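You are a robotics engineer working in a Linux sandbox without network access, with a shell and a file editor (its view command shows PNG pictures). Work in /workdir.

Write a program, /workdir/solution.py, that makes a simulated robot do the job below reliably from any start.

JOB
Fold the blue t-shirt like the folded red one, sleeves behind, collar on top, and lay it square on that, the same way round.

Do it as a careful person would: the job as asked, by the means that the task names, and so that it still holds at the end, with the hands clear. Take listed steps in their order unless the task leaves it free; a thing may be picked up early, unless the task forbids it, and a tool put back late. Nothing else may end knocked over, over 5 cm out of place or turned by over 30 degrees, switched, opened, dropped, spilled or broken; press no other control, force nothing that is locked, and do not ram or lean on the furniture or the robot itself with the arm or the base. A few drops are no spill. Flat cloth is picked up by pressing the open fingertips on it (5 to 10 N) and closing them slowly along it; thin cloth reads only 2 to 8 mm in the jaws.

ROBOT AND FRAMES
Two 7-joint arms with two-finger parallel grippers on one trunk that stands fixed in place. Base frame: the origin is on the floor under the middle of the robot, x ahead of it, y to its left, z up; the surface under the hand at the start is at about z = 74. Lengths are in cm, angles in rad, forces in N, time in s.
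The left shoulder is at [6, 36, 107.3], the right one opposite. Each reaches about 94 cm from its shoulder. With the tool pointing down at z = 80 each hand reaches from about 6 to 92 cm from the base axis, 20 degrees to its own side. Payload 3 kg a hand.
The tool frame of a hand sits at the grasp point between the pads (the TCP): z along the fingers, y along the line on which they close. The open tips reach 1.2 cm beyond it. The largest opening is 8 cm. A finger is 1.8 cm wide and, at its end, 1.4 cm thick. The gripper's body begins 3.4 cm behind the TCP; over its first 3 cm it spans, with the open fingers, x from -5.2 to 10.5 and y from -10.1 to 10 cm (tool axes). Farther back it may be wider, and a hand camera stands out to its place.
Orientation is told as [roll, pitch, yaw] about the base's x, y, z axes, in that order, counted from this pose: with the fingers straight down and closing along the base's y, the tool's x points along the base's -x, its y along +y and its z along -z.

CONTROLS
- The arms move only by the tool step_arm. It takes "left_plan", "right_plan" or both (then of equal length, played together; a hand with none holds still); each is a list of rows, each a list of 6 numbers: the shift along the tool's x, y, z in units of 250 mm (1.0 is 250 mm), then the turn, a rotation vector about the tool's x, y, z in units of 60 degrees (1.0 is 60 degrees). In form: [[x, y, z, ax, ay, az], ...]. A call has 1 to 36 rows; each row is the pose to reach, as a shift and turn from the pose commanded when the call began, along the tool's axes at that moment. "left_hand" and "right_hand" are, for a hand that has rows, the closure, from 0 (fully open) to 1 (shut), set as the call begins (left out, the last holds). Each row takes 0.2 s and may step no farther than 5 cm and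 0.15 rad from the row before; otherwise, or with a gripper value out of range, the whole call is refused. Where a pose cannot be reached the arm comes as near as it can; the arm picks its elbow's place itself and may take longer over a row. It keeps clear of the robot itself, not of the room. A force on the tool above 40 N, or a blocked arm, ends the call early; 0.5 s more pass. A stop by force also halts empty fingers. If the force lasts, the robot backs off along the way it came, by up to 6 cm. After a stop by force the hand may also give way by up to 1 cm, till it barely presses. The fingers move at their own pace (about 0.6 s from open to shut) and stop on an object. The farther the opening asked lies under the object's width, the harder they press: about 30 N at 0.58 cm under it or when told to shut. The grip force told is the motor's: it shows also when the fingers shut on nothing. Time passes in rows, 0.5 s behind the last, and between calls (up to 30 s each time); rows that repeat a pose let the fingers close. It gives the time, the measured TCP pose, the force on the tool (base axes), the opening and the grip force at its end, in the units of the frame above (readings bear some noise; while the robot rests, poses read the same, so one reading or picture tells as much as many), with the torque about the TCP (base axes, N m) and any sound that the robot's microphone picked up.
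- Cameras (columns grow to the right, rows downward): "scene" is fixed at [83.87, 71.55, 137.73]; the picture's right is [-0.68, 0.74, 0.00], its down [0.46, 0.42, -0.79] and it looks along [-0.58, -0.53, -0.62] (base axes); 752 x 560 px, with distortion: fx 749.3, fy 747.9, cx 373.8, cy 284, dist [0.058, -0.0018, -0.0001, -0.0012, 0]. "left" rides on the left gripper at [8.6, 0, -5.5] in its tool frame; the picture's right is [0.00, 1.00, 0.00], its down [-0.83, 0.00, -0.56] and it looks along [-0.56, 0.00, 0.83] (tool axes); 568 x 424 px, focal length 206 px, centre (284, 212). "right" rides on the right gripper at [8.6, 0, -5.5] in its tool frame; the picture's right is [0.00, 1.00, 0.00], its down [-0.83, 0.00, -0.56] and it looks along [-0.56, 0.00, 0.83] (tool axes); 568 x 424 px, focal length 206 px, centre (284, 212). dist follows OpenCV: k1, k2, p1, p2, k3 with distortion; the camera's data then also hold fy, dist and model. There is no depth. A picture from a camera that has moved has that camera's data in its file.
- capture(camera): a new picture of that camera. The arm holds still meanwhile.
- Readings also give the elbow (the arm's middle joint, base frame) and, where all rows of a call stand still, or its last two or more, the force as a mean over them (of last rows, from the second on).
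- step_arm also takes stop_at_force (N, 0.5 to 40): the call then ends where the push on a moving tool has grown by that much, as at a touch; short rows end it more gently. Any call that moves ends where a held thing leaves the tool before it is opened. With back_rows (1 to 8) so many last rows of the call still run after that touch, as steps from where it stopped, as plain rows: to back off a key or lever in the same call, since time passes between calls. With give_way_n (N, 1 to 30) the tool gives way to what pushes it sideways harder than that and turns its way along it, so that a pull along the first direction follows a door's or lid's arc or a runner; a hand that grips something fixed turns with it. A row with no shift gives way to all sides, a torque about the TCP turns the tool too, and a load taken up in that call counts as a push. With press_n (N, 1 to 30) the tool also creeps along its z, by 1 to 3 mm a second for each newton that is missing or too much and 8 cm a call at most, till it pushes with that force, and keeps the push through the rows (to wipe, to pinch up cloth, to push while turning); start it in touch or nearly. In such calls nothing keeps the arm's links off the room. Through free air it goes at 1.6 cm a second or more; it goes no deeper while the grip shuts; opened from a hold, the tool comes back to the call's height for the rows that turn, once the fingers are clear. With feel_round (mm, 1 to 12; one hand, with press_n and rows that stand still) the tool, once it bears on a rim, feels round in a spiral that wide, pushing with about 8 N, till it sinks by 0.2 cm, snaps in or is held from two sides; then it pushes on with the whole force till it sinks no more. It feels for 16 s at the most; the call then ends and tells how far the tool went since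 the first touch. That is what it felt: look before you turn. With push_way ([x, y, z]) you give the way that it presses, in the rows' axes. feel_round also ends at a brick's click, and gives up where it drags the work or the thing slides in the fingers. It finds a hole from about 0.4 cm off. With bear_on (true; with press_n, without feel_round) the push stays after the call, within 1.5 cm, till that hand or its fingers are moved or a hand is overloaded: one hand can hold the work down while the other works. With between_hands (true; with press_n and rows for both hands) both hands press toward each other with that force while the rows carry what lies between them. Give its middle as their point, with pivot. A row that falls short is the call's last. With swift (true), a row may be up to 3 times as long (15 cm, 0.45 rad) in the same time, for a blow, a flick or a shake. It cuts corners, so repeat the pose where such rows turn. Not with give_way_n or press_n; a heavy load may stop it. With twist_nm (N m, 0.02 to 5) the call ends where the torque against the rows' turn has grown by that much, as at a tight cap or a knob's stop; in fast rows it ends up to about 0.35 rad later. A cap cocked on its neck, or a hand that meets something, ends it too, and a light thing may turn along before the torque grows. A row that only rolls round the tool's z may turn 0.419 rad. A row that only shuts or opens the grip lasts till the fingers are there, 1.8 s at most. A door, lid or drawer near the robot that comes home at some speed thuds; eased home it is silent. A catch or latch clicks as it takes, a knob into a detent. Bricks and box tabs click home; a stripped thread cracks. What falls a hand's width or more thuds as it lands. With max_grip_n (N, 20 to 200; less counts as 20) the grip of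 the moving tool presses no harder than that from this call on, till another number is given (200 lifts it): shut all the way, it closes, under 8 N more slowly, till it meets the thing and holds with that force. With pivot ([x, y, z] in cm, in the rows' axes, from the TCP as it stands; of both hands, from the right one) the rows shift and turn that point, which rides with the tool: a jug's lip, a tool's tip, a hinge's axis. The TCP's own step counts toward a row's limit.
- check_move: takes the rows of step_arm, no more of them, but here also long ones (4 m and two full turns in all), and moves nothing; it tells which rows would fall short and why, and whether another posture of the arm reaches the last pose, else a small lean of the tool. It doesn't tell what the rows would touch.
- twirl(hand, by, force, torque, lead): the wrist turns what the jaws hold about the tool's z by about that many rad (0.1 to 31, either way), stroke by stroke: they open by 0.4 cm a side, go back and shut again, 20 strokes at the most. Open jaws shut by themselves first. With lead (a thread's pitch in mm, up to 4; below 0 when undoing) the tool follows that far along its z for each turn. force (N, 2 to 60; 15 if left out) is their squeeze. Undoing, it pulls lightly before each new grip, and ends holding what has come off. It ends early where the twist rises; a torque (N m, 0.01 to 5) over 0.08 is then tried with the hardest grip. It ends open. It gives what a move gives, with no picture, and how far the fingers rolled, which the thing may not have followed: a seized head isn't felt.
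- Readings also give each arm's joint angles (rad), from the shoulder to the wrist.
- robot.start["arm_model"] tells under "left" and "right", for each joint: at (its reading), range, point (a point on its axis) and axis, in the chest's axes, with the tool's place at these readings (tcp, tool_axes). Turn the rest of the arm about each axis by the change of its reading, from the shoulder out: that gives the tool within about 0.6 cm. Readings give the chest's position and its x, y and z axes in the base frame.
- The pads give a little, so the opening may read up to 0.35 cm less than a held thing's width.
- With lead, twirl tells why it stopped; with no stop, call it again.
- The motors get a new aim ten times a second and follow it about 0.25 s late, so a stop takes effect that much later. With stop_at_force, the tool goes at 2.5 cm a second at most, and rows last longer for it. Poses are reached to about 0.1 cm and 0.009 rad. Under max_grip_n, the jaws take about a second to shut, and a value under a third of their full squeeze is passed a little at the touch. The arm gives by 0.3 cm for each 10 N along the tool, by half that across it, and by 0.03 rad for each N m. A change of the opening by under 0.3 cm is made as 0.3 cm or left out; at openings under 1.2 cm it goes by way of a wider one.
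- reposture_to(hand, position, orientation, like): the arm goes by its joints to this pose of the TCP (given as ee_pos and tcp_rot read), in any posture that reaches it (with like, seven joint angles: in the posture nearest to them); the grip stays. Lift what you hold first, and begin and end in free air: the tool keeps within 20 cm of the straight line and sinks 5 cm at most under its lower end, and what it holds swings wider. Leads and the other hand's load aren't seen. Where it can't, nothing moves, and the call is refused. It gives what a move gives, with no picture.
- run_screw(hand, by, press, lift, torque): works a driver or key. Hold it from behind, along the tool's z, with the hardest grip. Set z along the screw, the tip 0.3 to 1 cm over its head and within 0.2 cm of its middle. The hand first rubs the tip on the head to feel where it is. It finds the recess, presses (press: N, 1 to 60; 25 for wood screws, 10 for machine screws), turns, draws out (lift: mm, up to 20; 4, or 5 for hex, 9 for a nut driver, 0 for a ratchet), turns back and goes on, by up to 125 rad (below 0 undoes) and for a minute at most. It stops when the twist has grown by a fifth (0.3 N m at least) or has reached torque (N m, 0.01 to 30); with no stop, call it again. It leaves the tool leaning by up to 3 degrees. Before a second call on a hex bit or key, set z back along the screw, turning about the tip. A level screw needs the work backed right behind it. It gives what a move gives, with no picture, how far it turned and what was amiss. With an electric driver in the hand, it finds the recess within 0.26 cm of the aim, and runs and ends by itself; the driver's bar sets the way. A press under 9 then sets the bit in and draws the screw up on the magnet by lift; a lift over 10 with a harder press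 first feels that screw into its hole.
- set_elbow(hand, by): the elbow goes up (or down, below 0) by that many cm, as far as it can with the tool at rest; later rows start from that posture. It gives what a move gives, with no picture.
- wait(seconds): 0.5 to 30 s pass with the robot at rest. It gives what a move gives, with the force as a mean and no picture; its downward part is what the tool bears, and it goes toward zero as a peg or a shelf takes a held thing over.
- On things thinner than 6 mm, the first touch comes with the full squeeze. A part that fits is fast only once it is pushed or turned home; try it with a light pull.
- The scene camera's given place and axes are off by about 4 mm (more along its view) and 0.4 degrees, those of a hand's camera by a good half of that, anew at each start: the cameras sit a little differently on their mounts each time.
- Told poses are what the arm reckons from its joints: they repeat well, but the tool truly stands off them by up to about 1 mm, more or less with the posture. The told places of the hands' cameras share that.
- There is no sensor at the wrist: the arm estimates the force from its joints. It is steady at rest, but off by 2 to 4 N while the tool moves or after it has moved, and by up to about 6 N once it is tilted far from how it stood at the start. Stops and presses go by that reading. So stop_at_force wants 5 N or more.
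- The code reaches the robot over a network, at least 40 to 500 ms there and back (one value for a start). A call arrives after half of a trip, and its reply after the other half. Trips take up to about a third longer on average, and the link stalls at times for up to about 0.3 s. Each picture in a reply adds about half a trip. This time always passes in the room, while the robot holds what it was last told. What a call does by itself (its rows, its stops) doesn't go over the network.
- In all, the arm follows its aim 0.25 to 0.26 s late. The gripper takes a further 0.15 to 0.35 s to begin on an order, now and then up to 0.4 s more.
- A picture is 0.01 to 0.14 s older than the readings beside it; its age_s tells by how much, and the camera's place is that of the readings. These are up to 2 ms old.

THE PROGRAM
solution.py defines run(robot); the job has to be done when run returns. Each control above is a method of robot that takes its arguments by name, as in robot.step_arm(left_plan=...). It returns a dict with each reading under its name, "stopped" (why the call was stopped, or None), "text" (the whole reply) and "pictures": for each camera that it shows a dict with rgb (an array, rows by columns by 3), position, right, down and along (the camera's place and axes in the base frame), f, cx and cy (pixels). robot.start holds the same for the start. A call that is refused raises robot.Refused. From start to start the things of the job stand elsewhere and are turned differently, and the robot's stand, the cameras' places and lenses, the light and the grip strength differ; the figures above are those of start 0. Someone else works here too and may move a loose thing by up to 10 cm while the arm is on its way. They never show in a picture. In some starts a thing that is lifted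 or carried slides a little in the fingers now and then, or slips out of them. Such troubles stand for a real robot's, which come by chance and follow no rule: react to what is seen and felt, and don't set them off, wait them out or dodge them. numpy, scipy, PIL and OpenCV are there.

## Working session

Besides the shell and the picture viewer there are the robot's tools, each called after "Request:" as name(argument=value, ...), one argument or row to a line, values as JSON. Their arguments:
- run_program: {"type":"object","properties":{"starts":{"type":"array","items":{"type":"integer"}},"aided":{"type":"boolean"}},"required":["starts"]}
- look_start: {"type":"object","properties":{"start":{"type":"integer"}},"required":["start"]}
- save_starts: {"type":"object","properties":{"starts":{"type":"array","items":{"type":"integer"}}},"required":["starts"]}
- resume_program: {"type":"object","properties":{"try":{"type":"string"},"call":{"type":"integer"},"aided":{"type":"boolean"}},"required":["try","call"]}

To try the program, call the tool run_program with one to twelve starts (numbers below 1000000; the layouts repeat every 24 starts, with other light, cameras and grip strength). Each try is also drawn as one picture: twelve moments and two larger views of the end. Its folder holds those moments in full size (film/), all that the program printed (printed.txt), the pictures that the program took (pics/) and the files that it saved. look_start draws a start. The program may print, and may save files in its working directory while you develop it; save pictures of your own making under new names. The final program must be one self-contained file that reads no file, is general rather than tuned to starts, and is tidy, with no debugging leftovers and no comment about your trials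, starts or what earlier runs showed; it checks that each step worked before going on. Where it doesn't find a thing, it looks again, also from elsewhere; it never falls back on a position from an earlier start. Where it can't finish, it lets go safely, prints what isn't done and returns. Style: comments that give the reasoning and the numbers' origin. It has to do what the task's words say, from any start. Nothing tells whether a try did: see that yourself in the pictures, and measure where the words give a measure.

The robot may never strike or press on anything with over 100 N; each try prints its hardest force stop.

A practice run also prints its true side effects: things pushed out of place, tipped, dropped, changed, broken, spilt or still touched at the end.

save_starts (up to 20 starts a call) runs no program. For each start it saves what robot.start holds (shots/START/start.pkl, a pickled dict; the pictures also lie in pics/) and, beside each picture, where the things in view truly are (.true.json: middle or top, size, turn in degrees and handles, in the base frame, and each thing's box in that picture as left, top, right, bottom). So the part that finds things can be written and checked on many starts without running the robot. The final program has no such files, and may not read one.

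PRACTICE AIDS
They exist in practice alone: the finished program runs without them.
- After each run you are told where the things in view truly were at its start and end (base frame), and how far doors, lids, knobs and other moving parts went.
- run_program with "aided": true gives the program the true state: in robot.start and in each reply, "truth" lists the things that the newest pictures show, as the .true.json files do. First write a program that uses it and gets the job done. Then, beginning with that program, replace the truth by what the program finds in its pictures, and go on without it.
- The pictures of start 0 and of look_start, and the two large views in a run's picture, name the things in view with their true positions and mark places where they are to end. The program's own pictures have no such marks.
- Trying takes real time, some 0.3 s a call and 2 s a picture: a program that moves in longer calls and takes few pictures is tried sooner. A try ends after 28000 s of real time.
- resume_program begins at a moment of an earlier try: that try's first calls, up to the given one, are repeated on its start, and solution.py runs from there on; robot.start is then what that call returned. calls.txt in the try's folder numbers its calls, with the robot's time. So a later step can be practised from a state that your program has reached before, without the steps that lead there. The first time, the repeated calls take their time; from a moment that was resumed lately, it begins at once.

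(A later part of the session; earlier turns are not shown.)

```bash
cd /workdir && ls && cat mk.sh && wc -l src/* dev/*.py && cat src/1_arms.py
```

```text
dev
mk.sh
pics
runs
shots
solution.py
src
start0
#!/bin/bash
# mk.sh final | mk.sh [extra.py]
cd /workdir
if [ "$1" = final ]; then cat src/1_arms.py src/2_eyes.py src/3_job.py > solution.py
else cat src/1_arms.py src/2_eyes.py src/3_job.py dev/hook.py $1 > solution.py; fi
python3 -c "import ast;ast.parse(open('solution.py').read())"; cat src/1_arms.py src/2_eyes.py src/3_job.py > dev/sol.py
   248 src/1_arms.py
   247 src/2_eyes.py
   343 src/3_job.py
   151 dev/arms.py
   101 dev/base.py
    39 dev/chain.py
    19 dev/devtools.py
   110 dev/exp.py
    43 dev/exp10.py
    46 dev/exp11.py
   106 dev/exp2.py
   105 dev/exp3.py
    83 dev/exp4.py
    20 dev/exp5.py
    30 dev/exp6.py
   142 dev/exp7.py
    50 dev/exp8.py
    47 dev/exp9.py
   118 dev/eyes.py
    28 dev/fake.py
    68 dev/hook.py
    11 dev/mont.py
    24 dev/sheet.py
     5 dev/side.py
   838 dev/sol.py
    23 dev/tfit.py
    27 dev/vis.py
     9 dev/wsheet.py
     7 dev/x1.py
    20 dev/x2.py
  3108 total
"""Fold the blue t-shirt like the red one and lay it square on the pile.

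1. Spread: lift the heap by the lobe that sticks out, take the end that hangs lowest with the
   other hand, and lay the shirt out between both hands until it lies flat and face up.
2. Fold: pinch it along each side, lift till side and sleeve hang, and lay it down on them.
3. Stack: pinch the strip across its middle, so that the lower half hangs behind the upper one,
   and lay both on the pile with the collar on top.

The shirt is looked at after every step, and a step that went wrong is done again.
Lengths are in cm and in the base frame, angles in rad unless they go through rad().
"""
import cv2
import numpy as np
from scipy.spatial.transform import Rotation

rad, norm = np.radians, np.linalg.norm

# ---------------------------------------------------------------------------- plane geometry


def unit(v):
    return np.asarray(v, float) / max(norm(v), 1e-9)


def heading(v):
    return float(np.arctan2(v[1], v[0]))


def way(angle):
    return np.array([np.cos(angle), np.sin(angle)])


def across(v):
    """The direction to the left of v."""
    return np.array([-v[1], v[0]])


def wrap(angle, near=0.0, period=2 * np.pi):
    return (angle - near + period / 2) % period - period / 2 + near


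def turned(points, angle):
    c, s = np.cos(angle), np.sin(angle)
    return np.asarray(points) @ np.array([[c, s], [-s, c]])


# -------------------------------------------------------------------------------------- arms

HANDS = ("left", "right")
SIDE = {"left": 1.0, "right": -1.0}
OTHER = {"left": "right", "right": "left"}
# From the robot's data: shoulders, table height, tool axes at zero angles, the hand camera's
# place, and the corners of the gripper's body (wide along y, the camera's housing along x).
SHOULDER = {"left": np.array([6.0, 36.0, 107.3]), "right": np.array([6.0, -36.0, 107.3])}
TABLE = 74.0
DOWN = np.diag([-1.0, 1.0, -1.0])
CAMERA = np.array([8.6, 0.0, -5.5])
BODY = np.array([[x, side * y, -3.4] for side in (1, -1)
                 for x, y in ((3, 10.1), (-3, 10.1), (3, 6), (-3, 6), (10.5, 2), (-5.2, 3))])


class Setback(Exception):
    """A step did not work; the hands let go and the shirt is looked at anew."""


def pose(xy, z, yaw, lean=(0.0, 0.0)):
    """A hand's pose. lean is the way that the fingertips swing out, as long as their angle."""
    return np.array([xy[0], xy[1], z, yaw, lean[0], lean[1]], float)


def shifted(p, xy=(0.0, 0.0), z=0.0):
    return p + [xy[0], xy[1], z, 0, 0, 0]


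def axes(p):
    """The tool's axes as columns."""
    return (Rotation.from_rotvec([p[5], -p[4], 0]) * Rotation.from_rotvec([0, 0, p[3]])).as_matrix() @ DOWN


def outward(hand, xy):
    return unit(np.asarray(xy[:2]) - SHOULDER[hand][:2])


def wrist(hand, p):
    """The wrist's centre seen from the shoulder: 20.7 behind the TCP and 8.8 aside (arm model)."""
    z = axes(p)[:, 2]
    flange = p[:3] - 20.7 * z - SHOULDER[hand]
    return flange - 8.8 * unit(flange - (flange @ z) * z)


def reaches(hand, p, margin=0.0):
    """The elbow's range lets the wrist come 71 from the shoulder; a little is kept in hand."""
    return norm(wrist(hand, p)) < 70.3 - margin


def within_reach(hand, p):
    """The pose, leaning outward (or, close by, inward) as far as it takes to reach it."""
    q = p.copy()
    while not reaches(hand, q) and norm(q[4:]) < rad(72):
        q[4:] += rad(1) * outward(hand, p)
    while norm(wrist(hand, q)) < 23.5 and norm(q[4:]) < rad(72):
        q[4:] -= rad(1) * outward(hand, p)
    return q


def free_yaw(hand, xy, yaw):
    """The nearest yaw that the last joint allows: 45 - 164 to 45 + 164 degrees right of the arm."""
    middle = heading(outward(hand, xy)) - rad(45)
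    return float(np.clip(yaw, middle - rad(155), middle + rad(155)))


def elbow_up(hand, p):
    """Joint angles near the posture with the elbow on top, which stays clear of the table."""
    w = wrist(hand, p)
    upper, fore, span = 32.66, 39.28, np.clip(norm(w), 22.0, 71.0)  # link lengths, arm model
    # 0.467 and 0.255 are the angles by which the elbow's offsets skew the two links.
    bend = np.pi + 0.467 - np.arccos((upper ** 2 + fore ** 2 - span ** 2) / (2 * upper * fore))
    dip = np.arccos(w[2] / norm(w)) - np.arccos((upper ** 2 + span ** 2 - fore ** 2) / (2 * upper * span)) - 0.255
    swing = heading(w)
    return [float(q) for q in (-SIDE[hand] * swing, dip, 0.0, bend, 0.0,
                               np.pi - dip - bend - p[4:] @ way(swing), SIDE[hand] * (p[3] - swing))]


def camera_pose(hand, centre, distance, yaw):
    """The pose from which the hand's camera sees centre in the part that the fingers leave free.

    That part lies about 18 degrees ahead of the fingers' direction. Leaning back by as much
    looks straight down; the hand leans forward only as far as reach demands.
    """
    for lean in range(-18, 50, 2):
        p, slant = pose(centre, TABLE, yaw, rad(lean) * way(yaw)), rad(lean + 18)
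        eye = np.r_[np.asarray(centre) - distance * np.sin(slant) * way(yaw), TABLE + distance * np.cos(slant)]
        p[:3] = eye - axes(p) @ CAMERA
        if reaches(hand, p, 1.3):
            break
    return p


class Arms:
    """Moves the hands by poses in the base frame and keeps their bodies off what lies below."""

    def __init__(self, robot):
        self.robot, self.last = robot, robot.wait(seconds=0.5)
        self.ground = lambda points: np.full(len(points), TABLE)
        self.at = {hand: pose((0, 0), 0, 0) for hand in HANDS}
        self.read_poses(HANDS)

    def read_poses(self, hands):
        for hand in hands:
            turn = Rotation.from_euler("xyz", self.last[hand + "_tcp_rot"]).as_matrix()
            lean = np.arccos(np.clip(turn[2, 2], -1, 1)) * unit(-turn[:2, 2])
            upright = Rotation.from_rotvec([lean[1], -lean[0], 0]).as_matrix().T @ turn
            yaw = wrap(heading(upright[:, 0]), self.at[hand][3])
            self.at[hand] = np.array([*self.last[hand + "_ee_pos"], yaw, *lean])

    def holds(self, hand):
        """Cloth reads 2 mm or more in the shut jaws, nothing reads 0."""
        return 0.1 < self.last[hand + "_width"] < 2.5

    def headroom(self, p):
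        body = p[:3] + BODY @ axes(p).T
        return (body[:, 2] - self.ground(body[:, :2])).min()

    def feasible(self, hand, p):
        p = within_reach(hand, p)
        return shifted(p, z=max(0.0, 0.6 - self.headroom(p)))

    def rows(self, ways, speed):
        """Cuts the hands' ways into equally many rows of 0.2 s, within the limits of a row."""
        most_turn = 0.36 if speed > 24 else 0.14
        rows = {hand: [self.at[hand]] for hand in ways}
        for goals in zip(*ways.values()):
            legs = {hand: (rows[hand][-1], self.feasible(hand, goal)) for hand, goal in zip(ways, goals)}
            count = max(max(norm(b[:3] - a[:3]) / (0.2 * speed), 1.03 * norm(b[3:] - a[3:]) / most_turn)
                        for a, b in legs.values())
            count = max(1, int(np.ceil(count - 1e-6)))
            for n in range(count, count + 12):
                cut = {hand: [a] + [self.feasible(hand, a + (b - a) * i / n) for i in range(1, n + 1)]
                       for hand, (a, b) in legs.items()}
                if all(Rotation.from_matrix(axes(p).T @ axes(q)).magnitude() < most_turn + 0.005
                       and norm(q[:3] - p[:3]) < (14.9 if speed > 24 else 4.95)
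                       for leg in cut.values() for p, q in zip(leg, leg[1:])):
                    break
            for hand in ways:
                rows[hand] += cut[hand][1:]
        return {hand: r[1:] for hand, r in rows.items()}

    def go(self, *stations, speed=22.0, opening=None, rest=0, **options):
        """Goes through the stations, each a dict of poses by hand. True if a touch ended it.

        speed is in cm/s (above 24 the rows are swift); opening is set as the move begins.
        """
        hands = list(stations[0])
        rows = self.rows({hand: [station[hand] for station in stations] for hand in hands}, speed)
        rows = {hand: r + [r[-1]] * rest for hand, r in rows.items()}
        if speed > 24:
            options["swift"] = True
        if opening is not None:
            options.update({hand + "_hand": 1.0 - opening / 8.0 for hand in hands})
        for first in range(0, len(rows[hands[0]]), 36):
            plans = {}
            for hand in hands:
                back, origin = axes(self.at[hand]).T, self.at[hand][:3]
                plans[hand + "_plan"] = [
                    [*map(float, back @ (p[:3] - origin) / 25.0),
                     *map(float, Rotation.from_matrix(back @ axes(p)).as_rotvec() / rad(60))]
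                    for p in rows[hand][first:first + 36]]
            try:
                self.last = self.robot.step_arm(**plans, **options)
            except self.robot.Refused as refusal:
                raise Setback(f"a move was refused: {refusal}")
            for hand in hands:
                self.at[hand] = rows[hand][first:first + 36][-1].copy()
            miss = max(norm(self.at[hand][:3] - self.last[hand + "_ee_pos"]) for hand in hands)
            why, pressed = self.last["stopped"], "press_n" in options
            if why or pressed or miss > 1.0:
                self.read_poses(hands)
            if why and "as was asked" in why:
                return True
            if why or (miss > 2.0 and not pressed):
                raise Setback(why or "an arm fell short")
        return False

    def fly(self, hand, p):
        """A move of an empty hand through free air that ends with the elbow on top."""
        p = self.feasible(hand, p)
        if norm(p[:3] - self.at[hand][:3]) < 0.5 and norm(p[3:] - self.at[hand][3:]) < 0.02:
            return
        try:
            self.last = self.robot.reposture_to(
                hand=hand, position=p[:3].tolist(), like=elbow_up(hand, p),
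                orientation=Rotation.from_matrix(axes(p) @ DOWN).as_euler("xyz").tolist())
        except self.robot.Refused:
            self.go({hand: p})
            return
        self.at[hand] = p
        if self.last["stopped"] or norm(p[:3] - self.last[hand + "_ee_pos"]) > 1.0:
            self.read_poses([hand])
            raise Setback(self.last["stopped"] or "an arm fell short")

    def now(self, hands, xy=(0.0, 0.0), z=0.0):
        """A station: the hands' present poses, shifted."""
        return {hand: shifted(self.at[hand], xy, z) for hand in hands}

    def park(self, hand):
        """In front of its own shoulder, as at the start: out of the other hand's way and view."""
        self.fly(hand, pose((42, SIDE[hand] * 36), 106, 0))
```

```bash
cd /workdir && cat src/2_eyes.py
```

```text
# ------------------------------------------------------------------------------------ seeing

# Pictures are redrawn as a map of the table: 4 cells per cm, far side up, left side left.
CELLS = 4.0
MAP, X_FAR, Y_LEFT = (440, 720), 120.0, 100.0
FREE_ROWS = 0.62  # the fingers show in the rest of a hand's picture


def to_xy(cells):
    cells = np.asarray(cells, float)
    return np.stack([X_FAR - cells[..., 1] / CELLS, Y_LEFT - cells[..., 0] / CELLS], -1)


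def to_cell(xy):
    xy = np.asarray(xy, float)
    return np.stack([Y_LEFT - xy[..., 1], X_FAR - xy[..., 0]], -1) * CELLS


GRID = to_xy(np.stack(np.meshgrid(np.arange(MAP[1]), np.arange(MAP[0])), -1))


def project(picture, points):
    d = points - picture["position"]
    depth = np.maximum(d @ picture["along"], 1e-3)
    x, y = d @ picture["right"] / depth, d @ picture["down"] / depth
    if "dist" in picture:
        k1, k2, p1, p2, k3 = picture["dist"]
        r2 = np.minimum(x * x + y * y, 4.0)
        g = 1 + k1 * r2 + k2 * r2 ** 2 + k3 * r2 ** 3
        x, y = x * g + 2 * p1 * x * y + p2 * (r2 + 2 * x * x), y * g + p1 * (r2 + 2 * y * y) + 2 * p2 * x * y
    return np.stack([picture["f"] * x + picture["cx"], picture.get("fy", picture["f"]) * y + picture["cy"]], -1)


def plan_view(picture, z, grid=GRID):
    """The colours at the grid's points at height z, and which of them the picture shows."""
    pixels = np.clip(project(picture, np.dstack([grid, np.full(grid.shape[:2], z)])), -9, 9999).astype(np.float32)
    rows, columns = picture["rgb"].shape[:2]
    seen = (pixels >= 1).all(-1) & (pixels[..., 0] < columns - 2) & (pixels[..., 1] < FREE_ROWS * rows)
    return cv2.remap(np.asarray(picture["rgb"], np.float32), pixels, None, cv2.INTER_LINEAR), seen


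def disc(radius):
    n = 2 * int(round(radius * CELLS)) + 1
    return cv2.getStructuringElement(cv2.MORPH_ELLIPSE, (n, n))


def opened(mask, radius):
    return cv2.morphologyEx(mask.astype(np.uint8), cv2.MORPH_OPEN, disc(radius)) > 0


def grown(mask, radius):
    return cv2.dilate(mask.astype(np.uint8), disc(radius)) > 0


def area(mask):
    return mask.sum() / CELLS ** 2


def largest(mask):
    n, labels, stats, _ = cv2.connectedComponentsWithStats(mask.astype(np.uint8))
    return labels == 1 + np.argmax(stats[1:, 4]) if n > 1 else np.zeros(mask.shape, bool)


def blue_mask(picture, z):
    """Colours are told by ratios, which hold in shadow and under the cameras' colour casts."""
    rgb, seen = plan_view(picture, z)
    r, g, b = cv2.GaussianBlur(rgb, (0, 0), 0.8).transpose(2, 0, 1)
    return largest(opened(((b - r) / (b + r + 10) > 0.13) & (b > g) & seen, 0.3))


def red_mask(picture, z):
    rgb, seen = plan_view(picture, z)
    r, g, b = cv2.GaussianBlur(rgb, (0, 0), 0.8).transpose(2, 0, 1)
    return largest(opened((r > 1.75 * g + 5) & (r > 1.75 * b + 5) & seen, 0.5))


def wholly_seen(mask, picture, z):
    return mask.any() and plan_view(picture, z)[1][grown(mask, 0.5)].all()


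def table_bounds(picture):
    """x of the near edge and y of the wall on the left: the longest steps in the plan view."""
    rgb, seen = plan_view(picture, TABLE)
    xs, ys = GRID[:, 0, 0], GRID[0, :, 1]
    rgb = cv2.GaussianBlur(rgb, (0, 0), 1.0)
    light = np.where(seen, np.log(rgb.sum(2) + 10), np.nan)
    step = (light[:-4] - light[4:])[:, abs(ys - 15) < 20]  # the top is lighter than the floor
    edge = xs[2:-2][np.argmax(np.median(np.nan_to_num(step), 1) * (np.isfinite(step).mean(1) > 0.9))]
    band = (xs > edge + 8) & (xs < edge + 35)
    colour, seen = np.log(rgb[band] + 5), seen[band]
    step = norm(colour[:, :-6] - colour[:, 6:], axis=2) * (seen[:, :-6] & seen[:, 6:])
    return edge, ys[3:-3][np.argmax(np.percentile(step, 35, axis=0) * (ys[3:-3] > 45))]


def lobes(mask):
    """Where parts stick out of a heap, the boldest first: (root, direction outward) for each.

    A disc of 3.5 cm radius fits into the heap's bulk but not into a sleeve or a corner.
    """
    bulk, middle = opened(mask, 3.5), GRID[mask].mean(0)
    off = cv2.distanceTransform((~bulk).astype(np.uint8), cv2.DIST_L2, 5) / CELLS
    count, labels = cv2.connectedComponents((mask & (off > 0.3)).astype(np.uint8))
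    found = []
    for label in range(1, count):
        part, root = GRID[labels == label], GRID[(labels == label) & (off < 0.75)]
        if len(root):
            found.append((len(part) * norm(part.mean(0) - middle) ** 2, root.mean(0)))
    return [(root, unit(root - middle)) for _, root in sorted(found, key=lambda lobe: -lobe[0])]


def resample(corners, step):
    """Points at even steps round a polygon, and the edge that each lies on."""
    ring = np.vstack([corners, corners[:1]])
    run = np.r_[0, np.cumsum(norm(np.diff(ring, axis=0), axis=1))]
    at = np.arange(step / 2, run[-1], step)
    return np.stack([np.interp(at, run, ring[:, k]) for k in (0, 1)], -1), np.searchsorted(run, at) - 1


def normals(ring, span):
    t = np.roll(ring, -span, 0) - np.roll(ring, span, 0)
    turning = np.sign(cv2.contourArea(ring.astype(np.float32), True))
    return turning * np.stack([t[:, 1], -t[:, 0]], -1) / np.maximum(norm(t, axis=1), 1e-9)[:, None]


def outline(mask):
    rings, _ = cv2.findContours(mask.astype(np.uint8), cv2.RETR_EXTERNAL, cv2.CHAIN_APPROX_NONE)
    return resample(to_xy(max(rings, key=len)[:, 0]), 0.5)[0]


# The flat shirt's left half, as measured in a plan view: the edge that begins at each corner,
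# the corner's distance s down from the collar's tips and v from the middle line.
HALF = [("collar", 1.4, 0.0), ("collar", 0.0, 4.8), ("shoulder", 1.0, 6.0), ("shoulder", 4.3, 13.0),
        ("sleeve", 10.7, 23.8), ("sleeve", 18.4, 19.2), ("side", 17.5, 15.6), ("hem", 42.5, 15.5), ("hem", 42.5, 0.0)]
LENGTH, HALF_WIDTH = HALF[-2][1:]
CORNERS = np.array([(-s, v) for _, s, v in HALF] + [(-s, -v) for _, s, v in HALF[-2:0:-1]])
PATTERN, _edge = resample(CORNERS, 1.0)
PATTERN_PART = np.array([name for name, _, _ in HALF[:-1] + HALF[-2::-1]])[_edge]
PATTERN_NORMALS = normals(PATTERN, 1)


class Shirt:
    """The flat shirt's pattern, fitted to those stretches of the mask's outline that match it."""

    def __init__(self, mask, origin, angle):
        self.mask, self.ring = mask, outline(mask)
        facing = normals(self.ring, 3)
        for gate in (3.0, 2.0, 1.5, 1.0, 1.0, 0.8, 0.8):
            p, n = origin + turned(PATTERN, angle), turned(PATTERN_NORMALS, angle)
            gap = norm(p[:, None] - self.ring, axis=2) + 9 * (n @ facing.T < 0.87)  # within 30 degrees
            self.hit = gap.min(1) < gate
            q, p, n = self.ring[gap.argmin(1)][self.hit], p[self.hit], n[self.hit]
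            if len(p) < 8:
                break
            lever = p - p.mean(0)
            slopes = np.c_[n, (lever[:, 0] * n[:, 1] - lever[:, 1] * n[:, 0]) / 15]
            step = np.linalg.solve(slopes.T @ slopes + 0.3 * np.eye(3), slopes.T @ ((q - p) * n).sum(1))
            origin, angle = p.mean(0) + step[:2] + turned(origin - p.mean(0), step[2] / 15), angle + step[2] / 15
        self.origin, self.angle = origin, wrap(angle)
        self.up, self.left = way(angle), across(way(angle))
        body = np.zeros(MAP, np.uint8)
        cv2.fillPoly(body, [np.round(to_cell(origin + turned(CORNERS, angle))).astype(np.int32)], 1)
        self.stray = area(mask & ~grown(body, 1.0))

    @classmethod
    def find(cls, mask):
        """Pairs of like-facing outline and pattern points vote for a place at every turn."""
        ring, guesses = outline(mask), []
        facing, middle = normals(ring, 3), PATTERN.mean(0)
        for angle in rad(np.arange(0, 360, 6)):
            i, j = np.nonzero(turned(PATTERN_NORMALS, angle) @ facing.T > 0.97)
            votes, xs, ys = np.histogram2d(*(ring[j] - turned(PATTERN[i] - middle, angle)).T,
                                           bins=[c + np.arange(-40, 41) for c in ring.mean(0)])
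            votes = cv2.GaussianBlur(votes, (0, 0), 1.0)
            a, b = np.unravel_index(votes.argmax(), votes.shape)
            guesses.append((votes.max(), np.array([xs[a], ys[b]]) + 0.5 - turned(middle, angle), angle))
        fits = [cls(mask, origin, angle) for _, origin, angle in sorted(guesses, key=lambda g: -g[0])[:16]]
        return max(fits, key=lambda fit: fit.hit.sum() - 0.1 * fit.stray)

    def at(self, s, v):
        return self.origin - s * self.up + v * self.left

    def own(self, xy):
        d = np.asarray(xy) - self.origin
        return np.stack([-d @ self.up, d @ self.left], -1)

    def shows(self, part, side=0, below=0.0):
        """The share of that part's edge which the outline follows."""
        return self.hit[(PATTERN_PART == part) & (PATTERN[:, 1] * side >= 0) & (-PATTERN[:, 0] >= below)].mean()

    def hem_shows(self):
        return self.shows("hem") > 0.55 and min(self.shows("side", side, 30) for side in (1, -1)) > 0.4

    def tips(self):
        """(s, v) of the collar's two tips: the outline's highest points either side of the neck."""
        s, v = self.own(self.ring).T
        return np.array([[s[i], v[i]] for i in (np.argmin(s + 99 * (abs(side * v - 5) > 2.5)) for side in (1, -1))])

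    def is_flat(self):
        """Body, shoulders and collar lie open; the sleeves may be tucked under, where they go anyway."""
        return (self.shows("hem") > 0.7 and self.stray < 15 and abs(self.tips()[:, 0]).max() < 1.8
                and all(self.shows("side", side) > 0.6 and self.edge(side, 6, 16).min() > 11.5 for side in (1, -1)))

    def extreme(self, near, direction, within=4.0):
        """The outline's point that lies farthest that way, of those around near."""
        distance = norm(self.ring - near, axis=1)
        points = self.ring[distance < max(within, distance.min() + 1)]
        return points[np.argmax(points @ direction)]

    def edge(self, side, first, last):
        """How far the outline lies from the middle line, at each cm of s from first to last."""
        s, v = self.own(self.ring).T
        return np.array([np.max(side * v[abs(s - at) < 0.6], initial=0.0) for at in np.arange(first, last + 0.1)])


def face_up(picture, shirt):
    return True


class Pile:
    """The red shirt: middle, direction of its collar, size, and the height of its top."""

    top = TABLE + 4.2  # two folded shirts

    def __init__(self, mask):
        points = GRID[mask]
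        middle, (a, b), angle = cv2.minAreaRect(points.astype(np.float32))
        angle = rad(angle) + (np.pi / 2 if b > a else 0)
        along = (points - middle) @ way(angle)
        # The fold fills its end of the rectangle; collar and sloping shoulders leave gaps.
        if (along > along.max() - 1.3).sum() > (along < along.min() + 1.3).sum():
            angle += np.pi
        self.angle = wrap(angle)
        self.up, self.left = way(angle), across(way(angle))
        # The mask misses the shaded, rounded rim and the collar's thin tips.
        self.middle = np.array(middle) + 0.4 * self.up
        self.length, self.width = max(a, b) + 1.7, min(a, b) + 1.4

    def distance(self, xy):
        """From the pile's rim, with 0.7 allowed for the shirt beneath, which lies a little askew."""
        d = abs(turned(np.asarray(xy) - self.middle, -self.angle)) - [self.length / 2 + 0.7, self.width / 2 + 0.7]
        return norm(np.maximum(d, 0), axis=-1)

    def corners(self):
        return self.middle + turned([(a * self.length / 2, b * self.width / 2) for a in (1, -1) for b in (1, -1)],
                                    self.angle)
```

```bash
cd /workdir && cat src/3_job.py
```

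```text
# ----------------------------------------------------------------------------------- the job

FLAT, HEAP = TABLE + 0.5, TABLE + 1.5  # heights at which the cloth's outline is seen
TOUCH = TABLE + 1.9                    # TCP height with the tips (1.2 beyond it) on two layers
SPAN = 6.6                             # hands side by side stand this far from the strip's middle


def side_by_side(middle, up, half_span, z, forward=0.0):
    """Both hands close together across the strip, closing along it.

    Their bodies are 10 thick, so they lean apart by 22 degrees, the cameras on the outside.
    """
    left = across(up)
    return {hand: pose(middle + SIDE[hand] * half_span * left, z, heading(up) - SIDE[hand] * np.pi / 2,
                       rad(forward) * up - SIDE[hand] * rad(22) * left) for hand in HANDS}


class Job:
    def __init__(self, robot):
        self.robot, self.arms = robot, Arms(robot)
        self.edge = self.wall = self.pile = self.hem = None

    # ---- looking

    def look(self, hand, centre, distance, yaw=0.0):
        if not self.arms.holds(OTHER[hand]):
            self.arms.park(OTHER[hand])
        self.arms.fly(hand, camera_pose(hand, centre, distance, yaw))
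        return self.robot.capture(camera=hand)["pictures"][hand]

    def search(self, name, colour_mask, z, views):
        """Tries the views, then others all over the table, till one shows the whole thing."""
        views = list(views) + [("left", (58, 20), 54), ("right", (58, -25), 54), ("left", (66, 38), 50)]
        for _ in range(7):
            if not views:
                break
            hand, centre, distance = views.pop(0)
            picture = self.look(hand, centre, distance)
            mask = colour_mask(picture, z)
            if area(mask) > 60:
                if wholly_seen(mask, picture, z):
                    return picture, mask
                middle = GRID[mask].mean(0)
                views.insert(0, ("left" if middle[1] > -8 else "right", middle, min(distance + 8, 54)))
        raise Setback(f"the {name} shirt was not found")

    def find_pile(self, near):
        self.pile = Pile(self.search("red", red_mask, Pile.top - 0.6, [("right", near, 34)])[1])
        self.arms.ground = lambda xy: np.where(self.pile.distance(xy) < 1, Pile.top, TABLE)

    def find_shirt(self, near, distance=46, z=FLAT):
        return self.search("blue", blue_mask, z, [("left" if near[1] > -8 else "right", near, distance)])

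    def survey(self):
        """Finds table, pile and shirt, and picks the place for folding. Returns where the shirt is."""
        picture = self.look("left", (54, 20), 54)
        self.edge, self.wall = table_bounds(picture)
        red, blue = red_mask(picture, Pile.top), blue_mask(picture, HEAP)
        self.find_pile(GRID[red].mean(0) if area(red) > 30 else (58, -25))
        # Both hands work well along y = 17 with the hem at x = 44.5. The shirt moves left to keep
        # its sleeve (24) or at least its body off the pile, and nearer by as much, for reach.
        rim = self.pile.corners()[:, 1].max()
        y = min(max(17, min(rim + 26, 27), rim + 16.5), self.wall - 33)
        self.hem = np.array([max(self.edge + 3, 44.5 - max(y - 17, 0)), y])
        return GRID[blue].mean(0) if area(blue) > 30 else self.hem + (20, 0)

    # ---- pinching and letting go

    def pinch_pose(self, hand, xy, closing, width, yaw=None, swings=(0, 15, -15, 30, -30), z=TOUCH):
        """The most upright pose that reaches xy with fingers and body clear, or None.

        The hand leans across its closing line first, which keeps both tips on the cloth.
        """
        out = outward(hand, xy)
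        for swing in swings:
            line = turned(closing, rad(swing))
            first = wrap(heading(line) - np.pi / 2, heading(out) if yaw is None else yaw, np.pi)
            tips = xy + np.outer([-1, 1], line) * (width / 2 + 0.7)
            if tips[:, 0].min() < self.edge + 1.5 or (z < Pile.top and self.pile.distance(tips).min() < 1.0):
                continue
            for turn in (first, first - np.pi, first + np.pi):
                for tip in (0, 8, 16):
                    for lean in range(0, 44, 2):
                        p = pose(xy, z, turn, rad(lean) * np.sign(way(turn) @ out) * way(turn)
                                 + rad(tip) * np.sign(line @ out) * line)
                        if reaches(hand, p):
                            break
                    if (reaches(hand, p) and free_yaw(hand, xy, turn) == turn and self.arms.headroom(p) > 0.8
                            and (p[:3] + BODY @ axes(p).T)[:, 1].max() < self.wall - 2):
                        return p
        return None

    def hover(self, poses):
        for hand, p in poses.items():
            self.arms.fly(hand, shifted(p, z=11))

    def pinch(self, poses, width, slides=None):
        """Presses the open tips on the cloth with 6 N and closes them along it.

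        With a slide of half the opening one finger stands still and the other gathers the cloth.
        """
        arms, slides = self.arms, slides or {hand: np.zeros(2) for hand in poses}
        arms.go({hand: shifted(p, z=5) for hand, p in poses.items()}, poses, opening=width, speed=15)
        arms.go(arms.now(poses), rest=3, press_n=6)
        arms.go(*[{hand: shifted(arms.at[hand], share * slides[hand]) for hand in poses} for share in (0.3, 0.8, 1)],
                opening=0, rest=2)
        self.check_hold(poses)

    def check_hold(self, hands):
        for hand in hands:
            if not self.arms.holds(hand):
                raise Setback(f"the {hand} hand has no cloth in it")

    def let_go(self, backs, width=4.0):
        """Opens and draws back along the cloth before rising, so that the pinched pleat falls flat."""
        self.arms.go(*[{hand: shifted(self.arms.at[hand], share * back, z) for hand, back in backs.items()}
                       for share, z in ((0, 0), (0, 0), (0.5, 0), (1, 0), (1.3, 3), (1.3, 7), (1.3, 11))],
                     opening=width)

    def clear_hands(self):
        """After a setback: sets down what is held, opens, and takes the hands away."""
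        arms = self.arms
        for hand in HANDS:
            try:
                if arms.holds(hand) and arms.at[hand][2] > TABLE + 14:
                    arms.go({hand: pose(self.hem + (20, SIDE[hand] * 14), TABLE + 12, arms.at[hand][3])})
            except Setback:
                pass
            try:
                arms.go(arms.now([hand]), opening=5, rest=3)
                arms.go(arms.now([hand], (0, SIDE[hand] * 4), max(2.0, 95 - arms.at[hand][2])))
                arms.park(hand)
            except Setback as setback:
                print(f"The {hand} hand could not be taken away: {setback}")

    # ---- spreading

    def hang(self, x, height, yaws):
        """Lifts the cloth between both hands and draws it taut; returns their span."""
        arms, y = self.arms, self.hem[1]
        span = max(norm(arms.at["left"][:2] - arms.at["right"][:2]) - 3, 24)
        arms.go(arms.now(HANDS, z=12),
                {hand: pose((x, y + SIDE[hand] * span / 2), TABLE + height, yaws[hand]) for hand in HANDS})
        arms.go({hand: shifted(arms.at[hand], (0, SIDE[hand] * (54 - span) / 2)) for hand in HANDS}, stop_at_force=5)
        self.check_hold(HANDS)
        return arms.at["left"][1] - arms.at["right"][1] - 1.5

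    def sweep(self, span, yaws, path, speed):
        """Carries the taut edge along a path of (x, height, forward lean in degrees)."""
        self.arms.go(*[{hand: pose((x, self.hem[1] + SIDE[hand] * span / 2), TABLE + z, yaws[hand], (rad(lean), 0))
                        for hand in HANDS} for x, z, lean in path], speed=speed)
        self.check_hold(HANDS)

    def lay_away(self, yaws):
        """The hanging end lands near the robot and the held edge is drawn away over it."""
        x = max(self.edge, self.hem[0] - 4.5)
        span = self.hang(x + 4, 38, yaws)
        self.sweep(span, yaws, [(x + 3, 33, 0), (x + 9, 28, 0), (x + 20, 18, 0), (x + 32, 7, 0), (x + 36, 3, 0)], 22)
        self.let_go({hand: np.array([1.0, 0.0]) for hand in HANDS})

    def lay_toward(self, yaws):
        """Held by the hem: a swing throws the collar out, and the rest is drawn flat from there."""
        x = self.hem[0]
        span, far = self.hang(max(x + 6.5, 46), 48, yaws), min(x + LENGTH, 86)
        self.sweep(span, yaws, [(far, 45, 0), (far - 10.5, 30, 0), (x + 17.5, 18, 0), (x + 7.5, 7, 10),
                                (x + 3.5, 3, 15)], 70)
        self.sweep(span, yaws, [(x + 1.5, 2.6, 15)], 22)
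        self.let_go({hand: np.array([-1.0, 0.0]) for hand in HANDS})

    def take_two(self, corners, inwards):
        """Pinches two corners; returns the yaws with which they hang untwisted, or None."""
        turn = wrap(np.pi / 2 - heading(corners["left"] - corners["right"]))
        poses = {hand: self.pinch_pose(hand, corners[hand] + 1.3 * inwards[hand], inwards[hand], 4.0,
                                       -SIDE[hand] * rad(60) - turn) for hand in HANDS}
        if abs(turn) > rad(110) or any(p is None for p in poses.values()):
            return None
        self.hover(poses)
        self.pinch(poses, 4.0, {hand: 1.5 * inwards[hand] for hand in HANDS})
        return {hand: free_yaw(hand, self.hem + (25, SIDE[hand] * 15), poses[hand][3] + turn) for hand in HANDS}

    def lay_by_hem(self, shirt, turn_over):
        sides = {hand: SIDE[hand] * (-1 if turn_over else 1) for hand in HANDS}
        inwards = {hand: unit(shirt.up - side * shirt.left) for hand, side in sides.items()}
        yaws = self.take_two({hand: shirt.extreme(shirt.at(LENGTH, side * HALF_WIDTH), -inwards[hand])
                              for hand, side in sides.items()}, inwards)
        if yaws:
            self.lay_toward(yaws)
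        return bool(yaws)

    def lay_by_corners(self, mask):
        """Cloth that was held by opposite corners lies doubled: takes its left end and its apex."""
        points = GRID[mask]
        corners = {"left": points[np.argmax(points @ (0.3, 1))], "right": points[np.argmin(points @ (1, 0.3))]}
        if norm(corners["left"] - corners["right"]) < 24:
            return False
        yaws = self.take_two(corners, {hand: unit(points[norm(points - c, axis=1) < 5].mean(0) - c)
                                       for hand, c in corners.items()})
        if yaws:
            self.lay_away(yaws)
        return bool(yaws)

    def lay_by_ends(self, places):
        """The left hand shakes the shirt out and trails it; the right one takes the far end."""
        arms, shoulder = self.arms, SHOULDER["left"][:2]
        swings = (0, 20, -20, 40, -40, 60, -60, 90)
        choices = [(self.pinch_pose("left", xy, out, 4.4, swings=swings, z=TOUCH + 0.8), out) for xy, out in places]
        p, out = next((choice for choice in choices if choice[0] is not None), (None, None))
        if p is None:
            return False
        arms.park("right")
        self.hover({"left": p})
        self.pinch({"left": p}, 4.4)
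        # Trail along the line from the shoulder that passes nearest to the pile with 11 to spare.
        line = next((a for a in rad(np.arange(-32, 20))
                     if self.pile.distance(shoulder + np.outer(np.arange(40, 85, 2), way(a))).min() > 11), rad(20))
        far = next((r for r in range(74, 62, -1) if norm(shoulder + r * way(line) - SHOULDER["right"][:2]) < 82), 62)
        yaw = free_yaw("left", shoulder + way(line), p[3] + wrap(line - rad(60) - heading(out)))

        def trail(*path):
            return [{"left": pose(shoulder + (far + r) * way(line), TABLE + z, yaw)} for r, z in path]

        arms.go(arms.now(["left"], z=16), *trail((-4, 54)))
        arms.go(*trail((-4, 44), (-4, 56), (-4, 44), (-4, 56)), speed=62, rest=3)
        arms.go(*trail((0, 48), (10, 47), (6, 40), (-10, 24), (-26, 13), (-37, 11)), speed=20)
        self.check_hold(["left"])
        picture = self.look("right", shoulder + (far - 4) * way(line), 40,
                            heading(outward("right", shoulder + far * way(line))))
        points = GRID[blue_mask(picture, FLAT)]
        if len(points) < 60 * CELLS ** 2:
            raise Setback("the trailed shirt was not seen")
        tip = points[np.argmax(points @ way(line - rad(25)))]
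        tip = tip + 2 * unit(points[norm(points - tip, axis=1) < 5].mean(0) - tip)
        p = self.pinch_pose("right", tip, way(line), 4.4, swings=swings, z=TOUCH + 0.5)
        if p is None:
            raise Setback("the shirt's end is out of reach")
        self.hover({"right": p})
        self.pinch({"right": p}, 4.4)
        self.lay_away({"left": rad(-50), "right": rad(30)})
        return True

    def in_place(self, shirt):
        off = shirt.at(LENGTH, 0) - self.hem
        return abs(off[0]) < 4 and abs(off[1]) < 5 and abs(shirt.angle) < rad(10)

    def spread(self, near):
        """Returns the shirt once it lies flat and face up at the place for folding."""
        lays = 0
        for _ in range(12):
            picture, mask = self.find_shirt(near)
            near, shirt, lays = self.hem + (19, 0), Shirt.find(mask), lays + 1
            places = []
            if shirt.is_flat():
                right_way_up = face_up(picture, shirt)
                if right_way_up and self.in_place(shirt):
                    return shirt
                if self.lay_by_hem(shirt, not right_way_up):
                    continue
                # With the wearer's right sleeve in the left hand the shirt lands face up.
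                out = shirt.left * (1 if right_way_up else -1)
                places = [(shirt.extreme(shirt.at(13, 0) + 20 * out, out, 6) - 2 * out, out)]
            elif area(mask) > 500 and lays < 5:
                if shirt.hem_shows() and self.lay_by_hem(shirt, abs(shirt.angle) > np.pi / 2):
                    continue
                if self.lay_by_corners(mask):
                    continue
            if not places:
                mask = self.find_shirt(GRID[mask].mean(0), 36, HEAP)[1]
            lays = 0
            if not self.lay_by_ends(places + [(root + across(out), turned(out, rad(8))) for root, out in lobes(mask)]):
                raise Setback("no part of the shirt can be pinched")
        raise Setback("the shirt did not come to lie flat")

    # ---- folding

    def fold_under(self, shirt, side, drag=0.0):
        arms, out, width = self.arms, side * shirt.left, 3.8
        line = self.pile.width / 2
        poses = {"left": self.pinch_pose("left", shirt.at(7, side * line), out, width, 0.0, (0,)),
                 "right": pose(shirt.at(37, side * line), TOUCH, shirt.angle, rad(15) * shirt.up)}
        if poses["left"] is None:
            raise Setback("the shoulder is out of reach")
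        self.hover(poses)
        self.pinch(poses, width, {hand: -out * (width / 2 - 0.2) for hand in HANDS})
        held = arms.now(HANDS)

        def path(*points):
            return [{hand: pose(p[:2] + v * out + SIDE[hand] * 0.3 * shirt.up, TABLE + z, p[3], p[4:] - rad(lean) * out)
                     for hand, p in held.items()} for v, z, lean in points]

        k = drag
        arms.go(*path((-2.5 + 0.2 * k, 6, 0), (-7 + 0.5 * k, 11.5, 0), (-13 + k, 16.5, 0)), speed=14, rest=2)
        self.check_hold(HANDS)
        arms.go(*path((-12 + k, 14, 0), (-8 + k, 9, 3), (-3.5 + k, 4.8, 8), (0.5 + k, 3.2, 14)), speed=14, rest=1)
        arms.go(*path(*[(0.5 + k, 3.2, 14)] * 3, (2.5 + k, 3.2, 14), (4.5 + k, 4, 14), (5.5 + k, 10, 5)),
                opening=width, speed=14)
        return Shirt(self.find_shirt(shirt.at(22, 0), 42)[1], shirt.origin + k * out, shirt.angle)

    # ---- stacking

    def take_across(self, middle, up, z, width, slide=0.0, forward=0.0):
        """Both hands come in from their own sides and pinch side by side."""
        arms = self.arms
        for hand in sorted(HANDS, key=lambda hand: norm(arms.at[hand][:2] - middle)):
            arms.fly(hand, side_by_side(middle, up, SPAN + 9, z + 12)[hand])
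        arms.go(side_by_side(middle, up, SPAN, z + 7, forward), opening=width)
        self.pinch(side_by_side(middle, up, SPAN, z, forward), width, {hand: slide * up for hand in HANDS})

    def lay_on_pile(self, swing=13, end=-9.3, timing=((24, 0), (22, 0), (13, -1)), most=58):
        arms, pile = self.arms, self.pile

        def station(along, height, forward):
            while True:
                poses = side_by_side(pile.middle + along * pile.up, pile.up, SPAN + 0.3, pile.top + height, forward)
                poses = {hand: within_reach(hand, p) for hand, p in poses.items()}
                if max(norm(p[4:]) for p in poses.values()) < rad(most):
                    return along, poses
                along -= 0.25

        turn = station(10, 19, 35)[0]
        path = [station(turn + d, z, 35)[1] for z, d in timing]
        path += [station(*point)[1] for point in ((min(-3.5, turn - 3), 8, 28), (end + 2.8, 5.5, 24), (end + 1, 3.8, 20), (end, 3, 18))]
        log('turn', turn)
        arms.go({hand: shifted(p, -swing * pile.up, 1) for hand, p in path[0].items()}, speed=16, rest=5)
        self.check_hold(HANDS)
        arms.go(*path, speed=74, rest=1)
        self.check_hold(HANDS)
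        arms.go(*[{hand: shifted(arms.at[hand], -back * pile.up + SIDE[hand] * apart * pile.left, z) for hand in HANDS}
                  for back, apart, z in ((0, 0, 0), (0, 0, 0), (1.5, 0, 0), (3, 0, 0.5), (4, 1, 3), (4, 3, 7), (4, 9, 11))],
                opening=5)

    def stack(self, shirt, **k):
        self.find_pile(self.pile.middle)
        middle = shirt.at(self.pile.length + 0.4, (shirt.edge(1, 8, 34).mean() - shirt.edge(-1, 8, 34).mean()) / 2)
        self.take_across(middle, shirt.up, TOUCH + 0.3, 5.0)
        self.arms.go(side_by_side(middle, shirt.up, SPAN + 0.3, TABLE + 29), speed=14)
        self.lay_on_pile(**k)


def run(robot):
    job = Job(robot)
    near = job.survey()
    shirt = job.spread(near)
```

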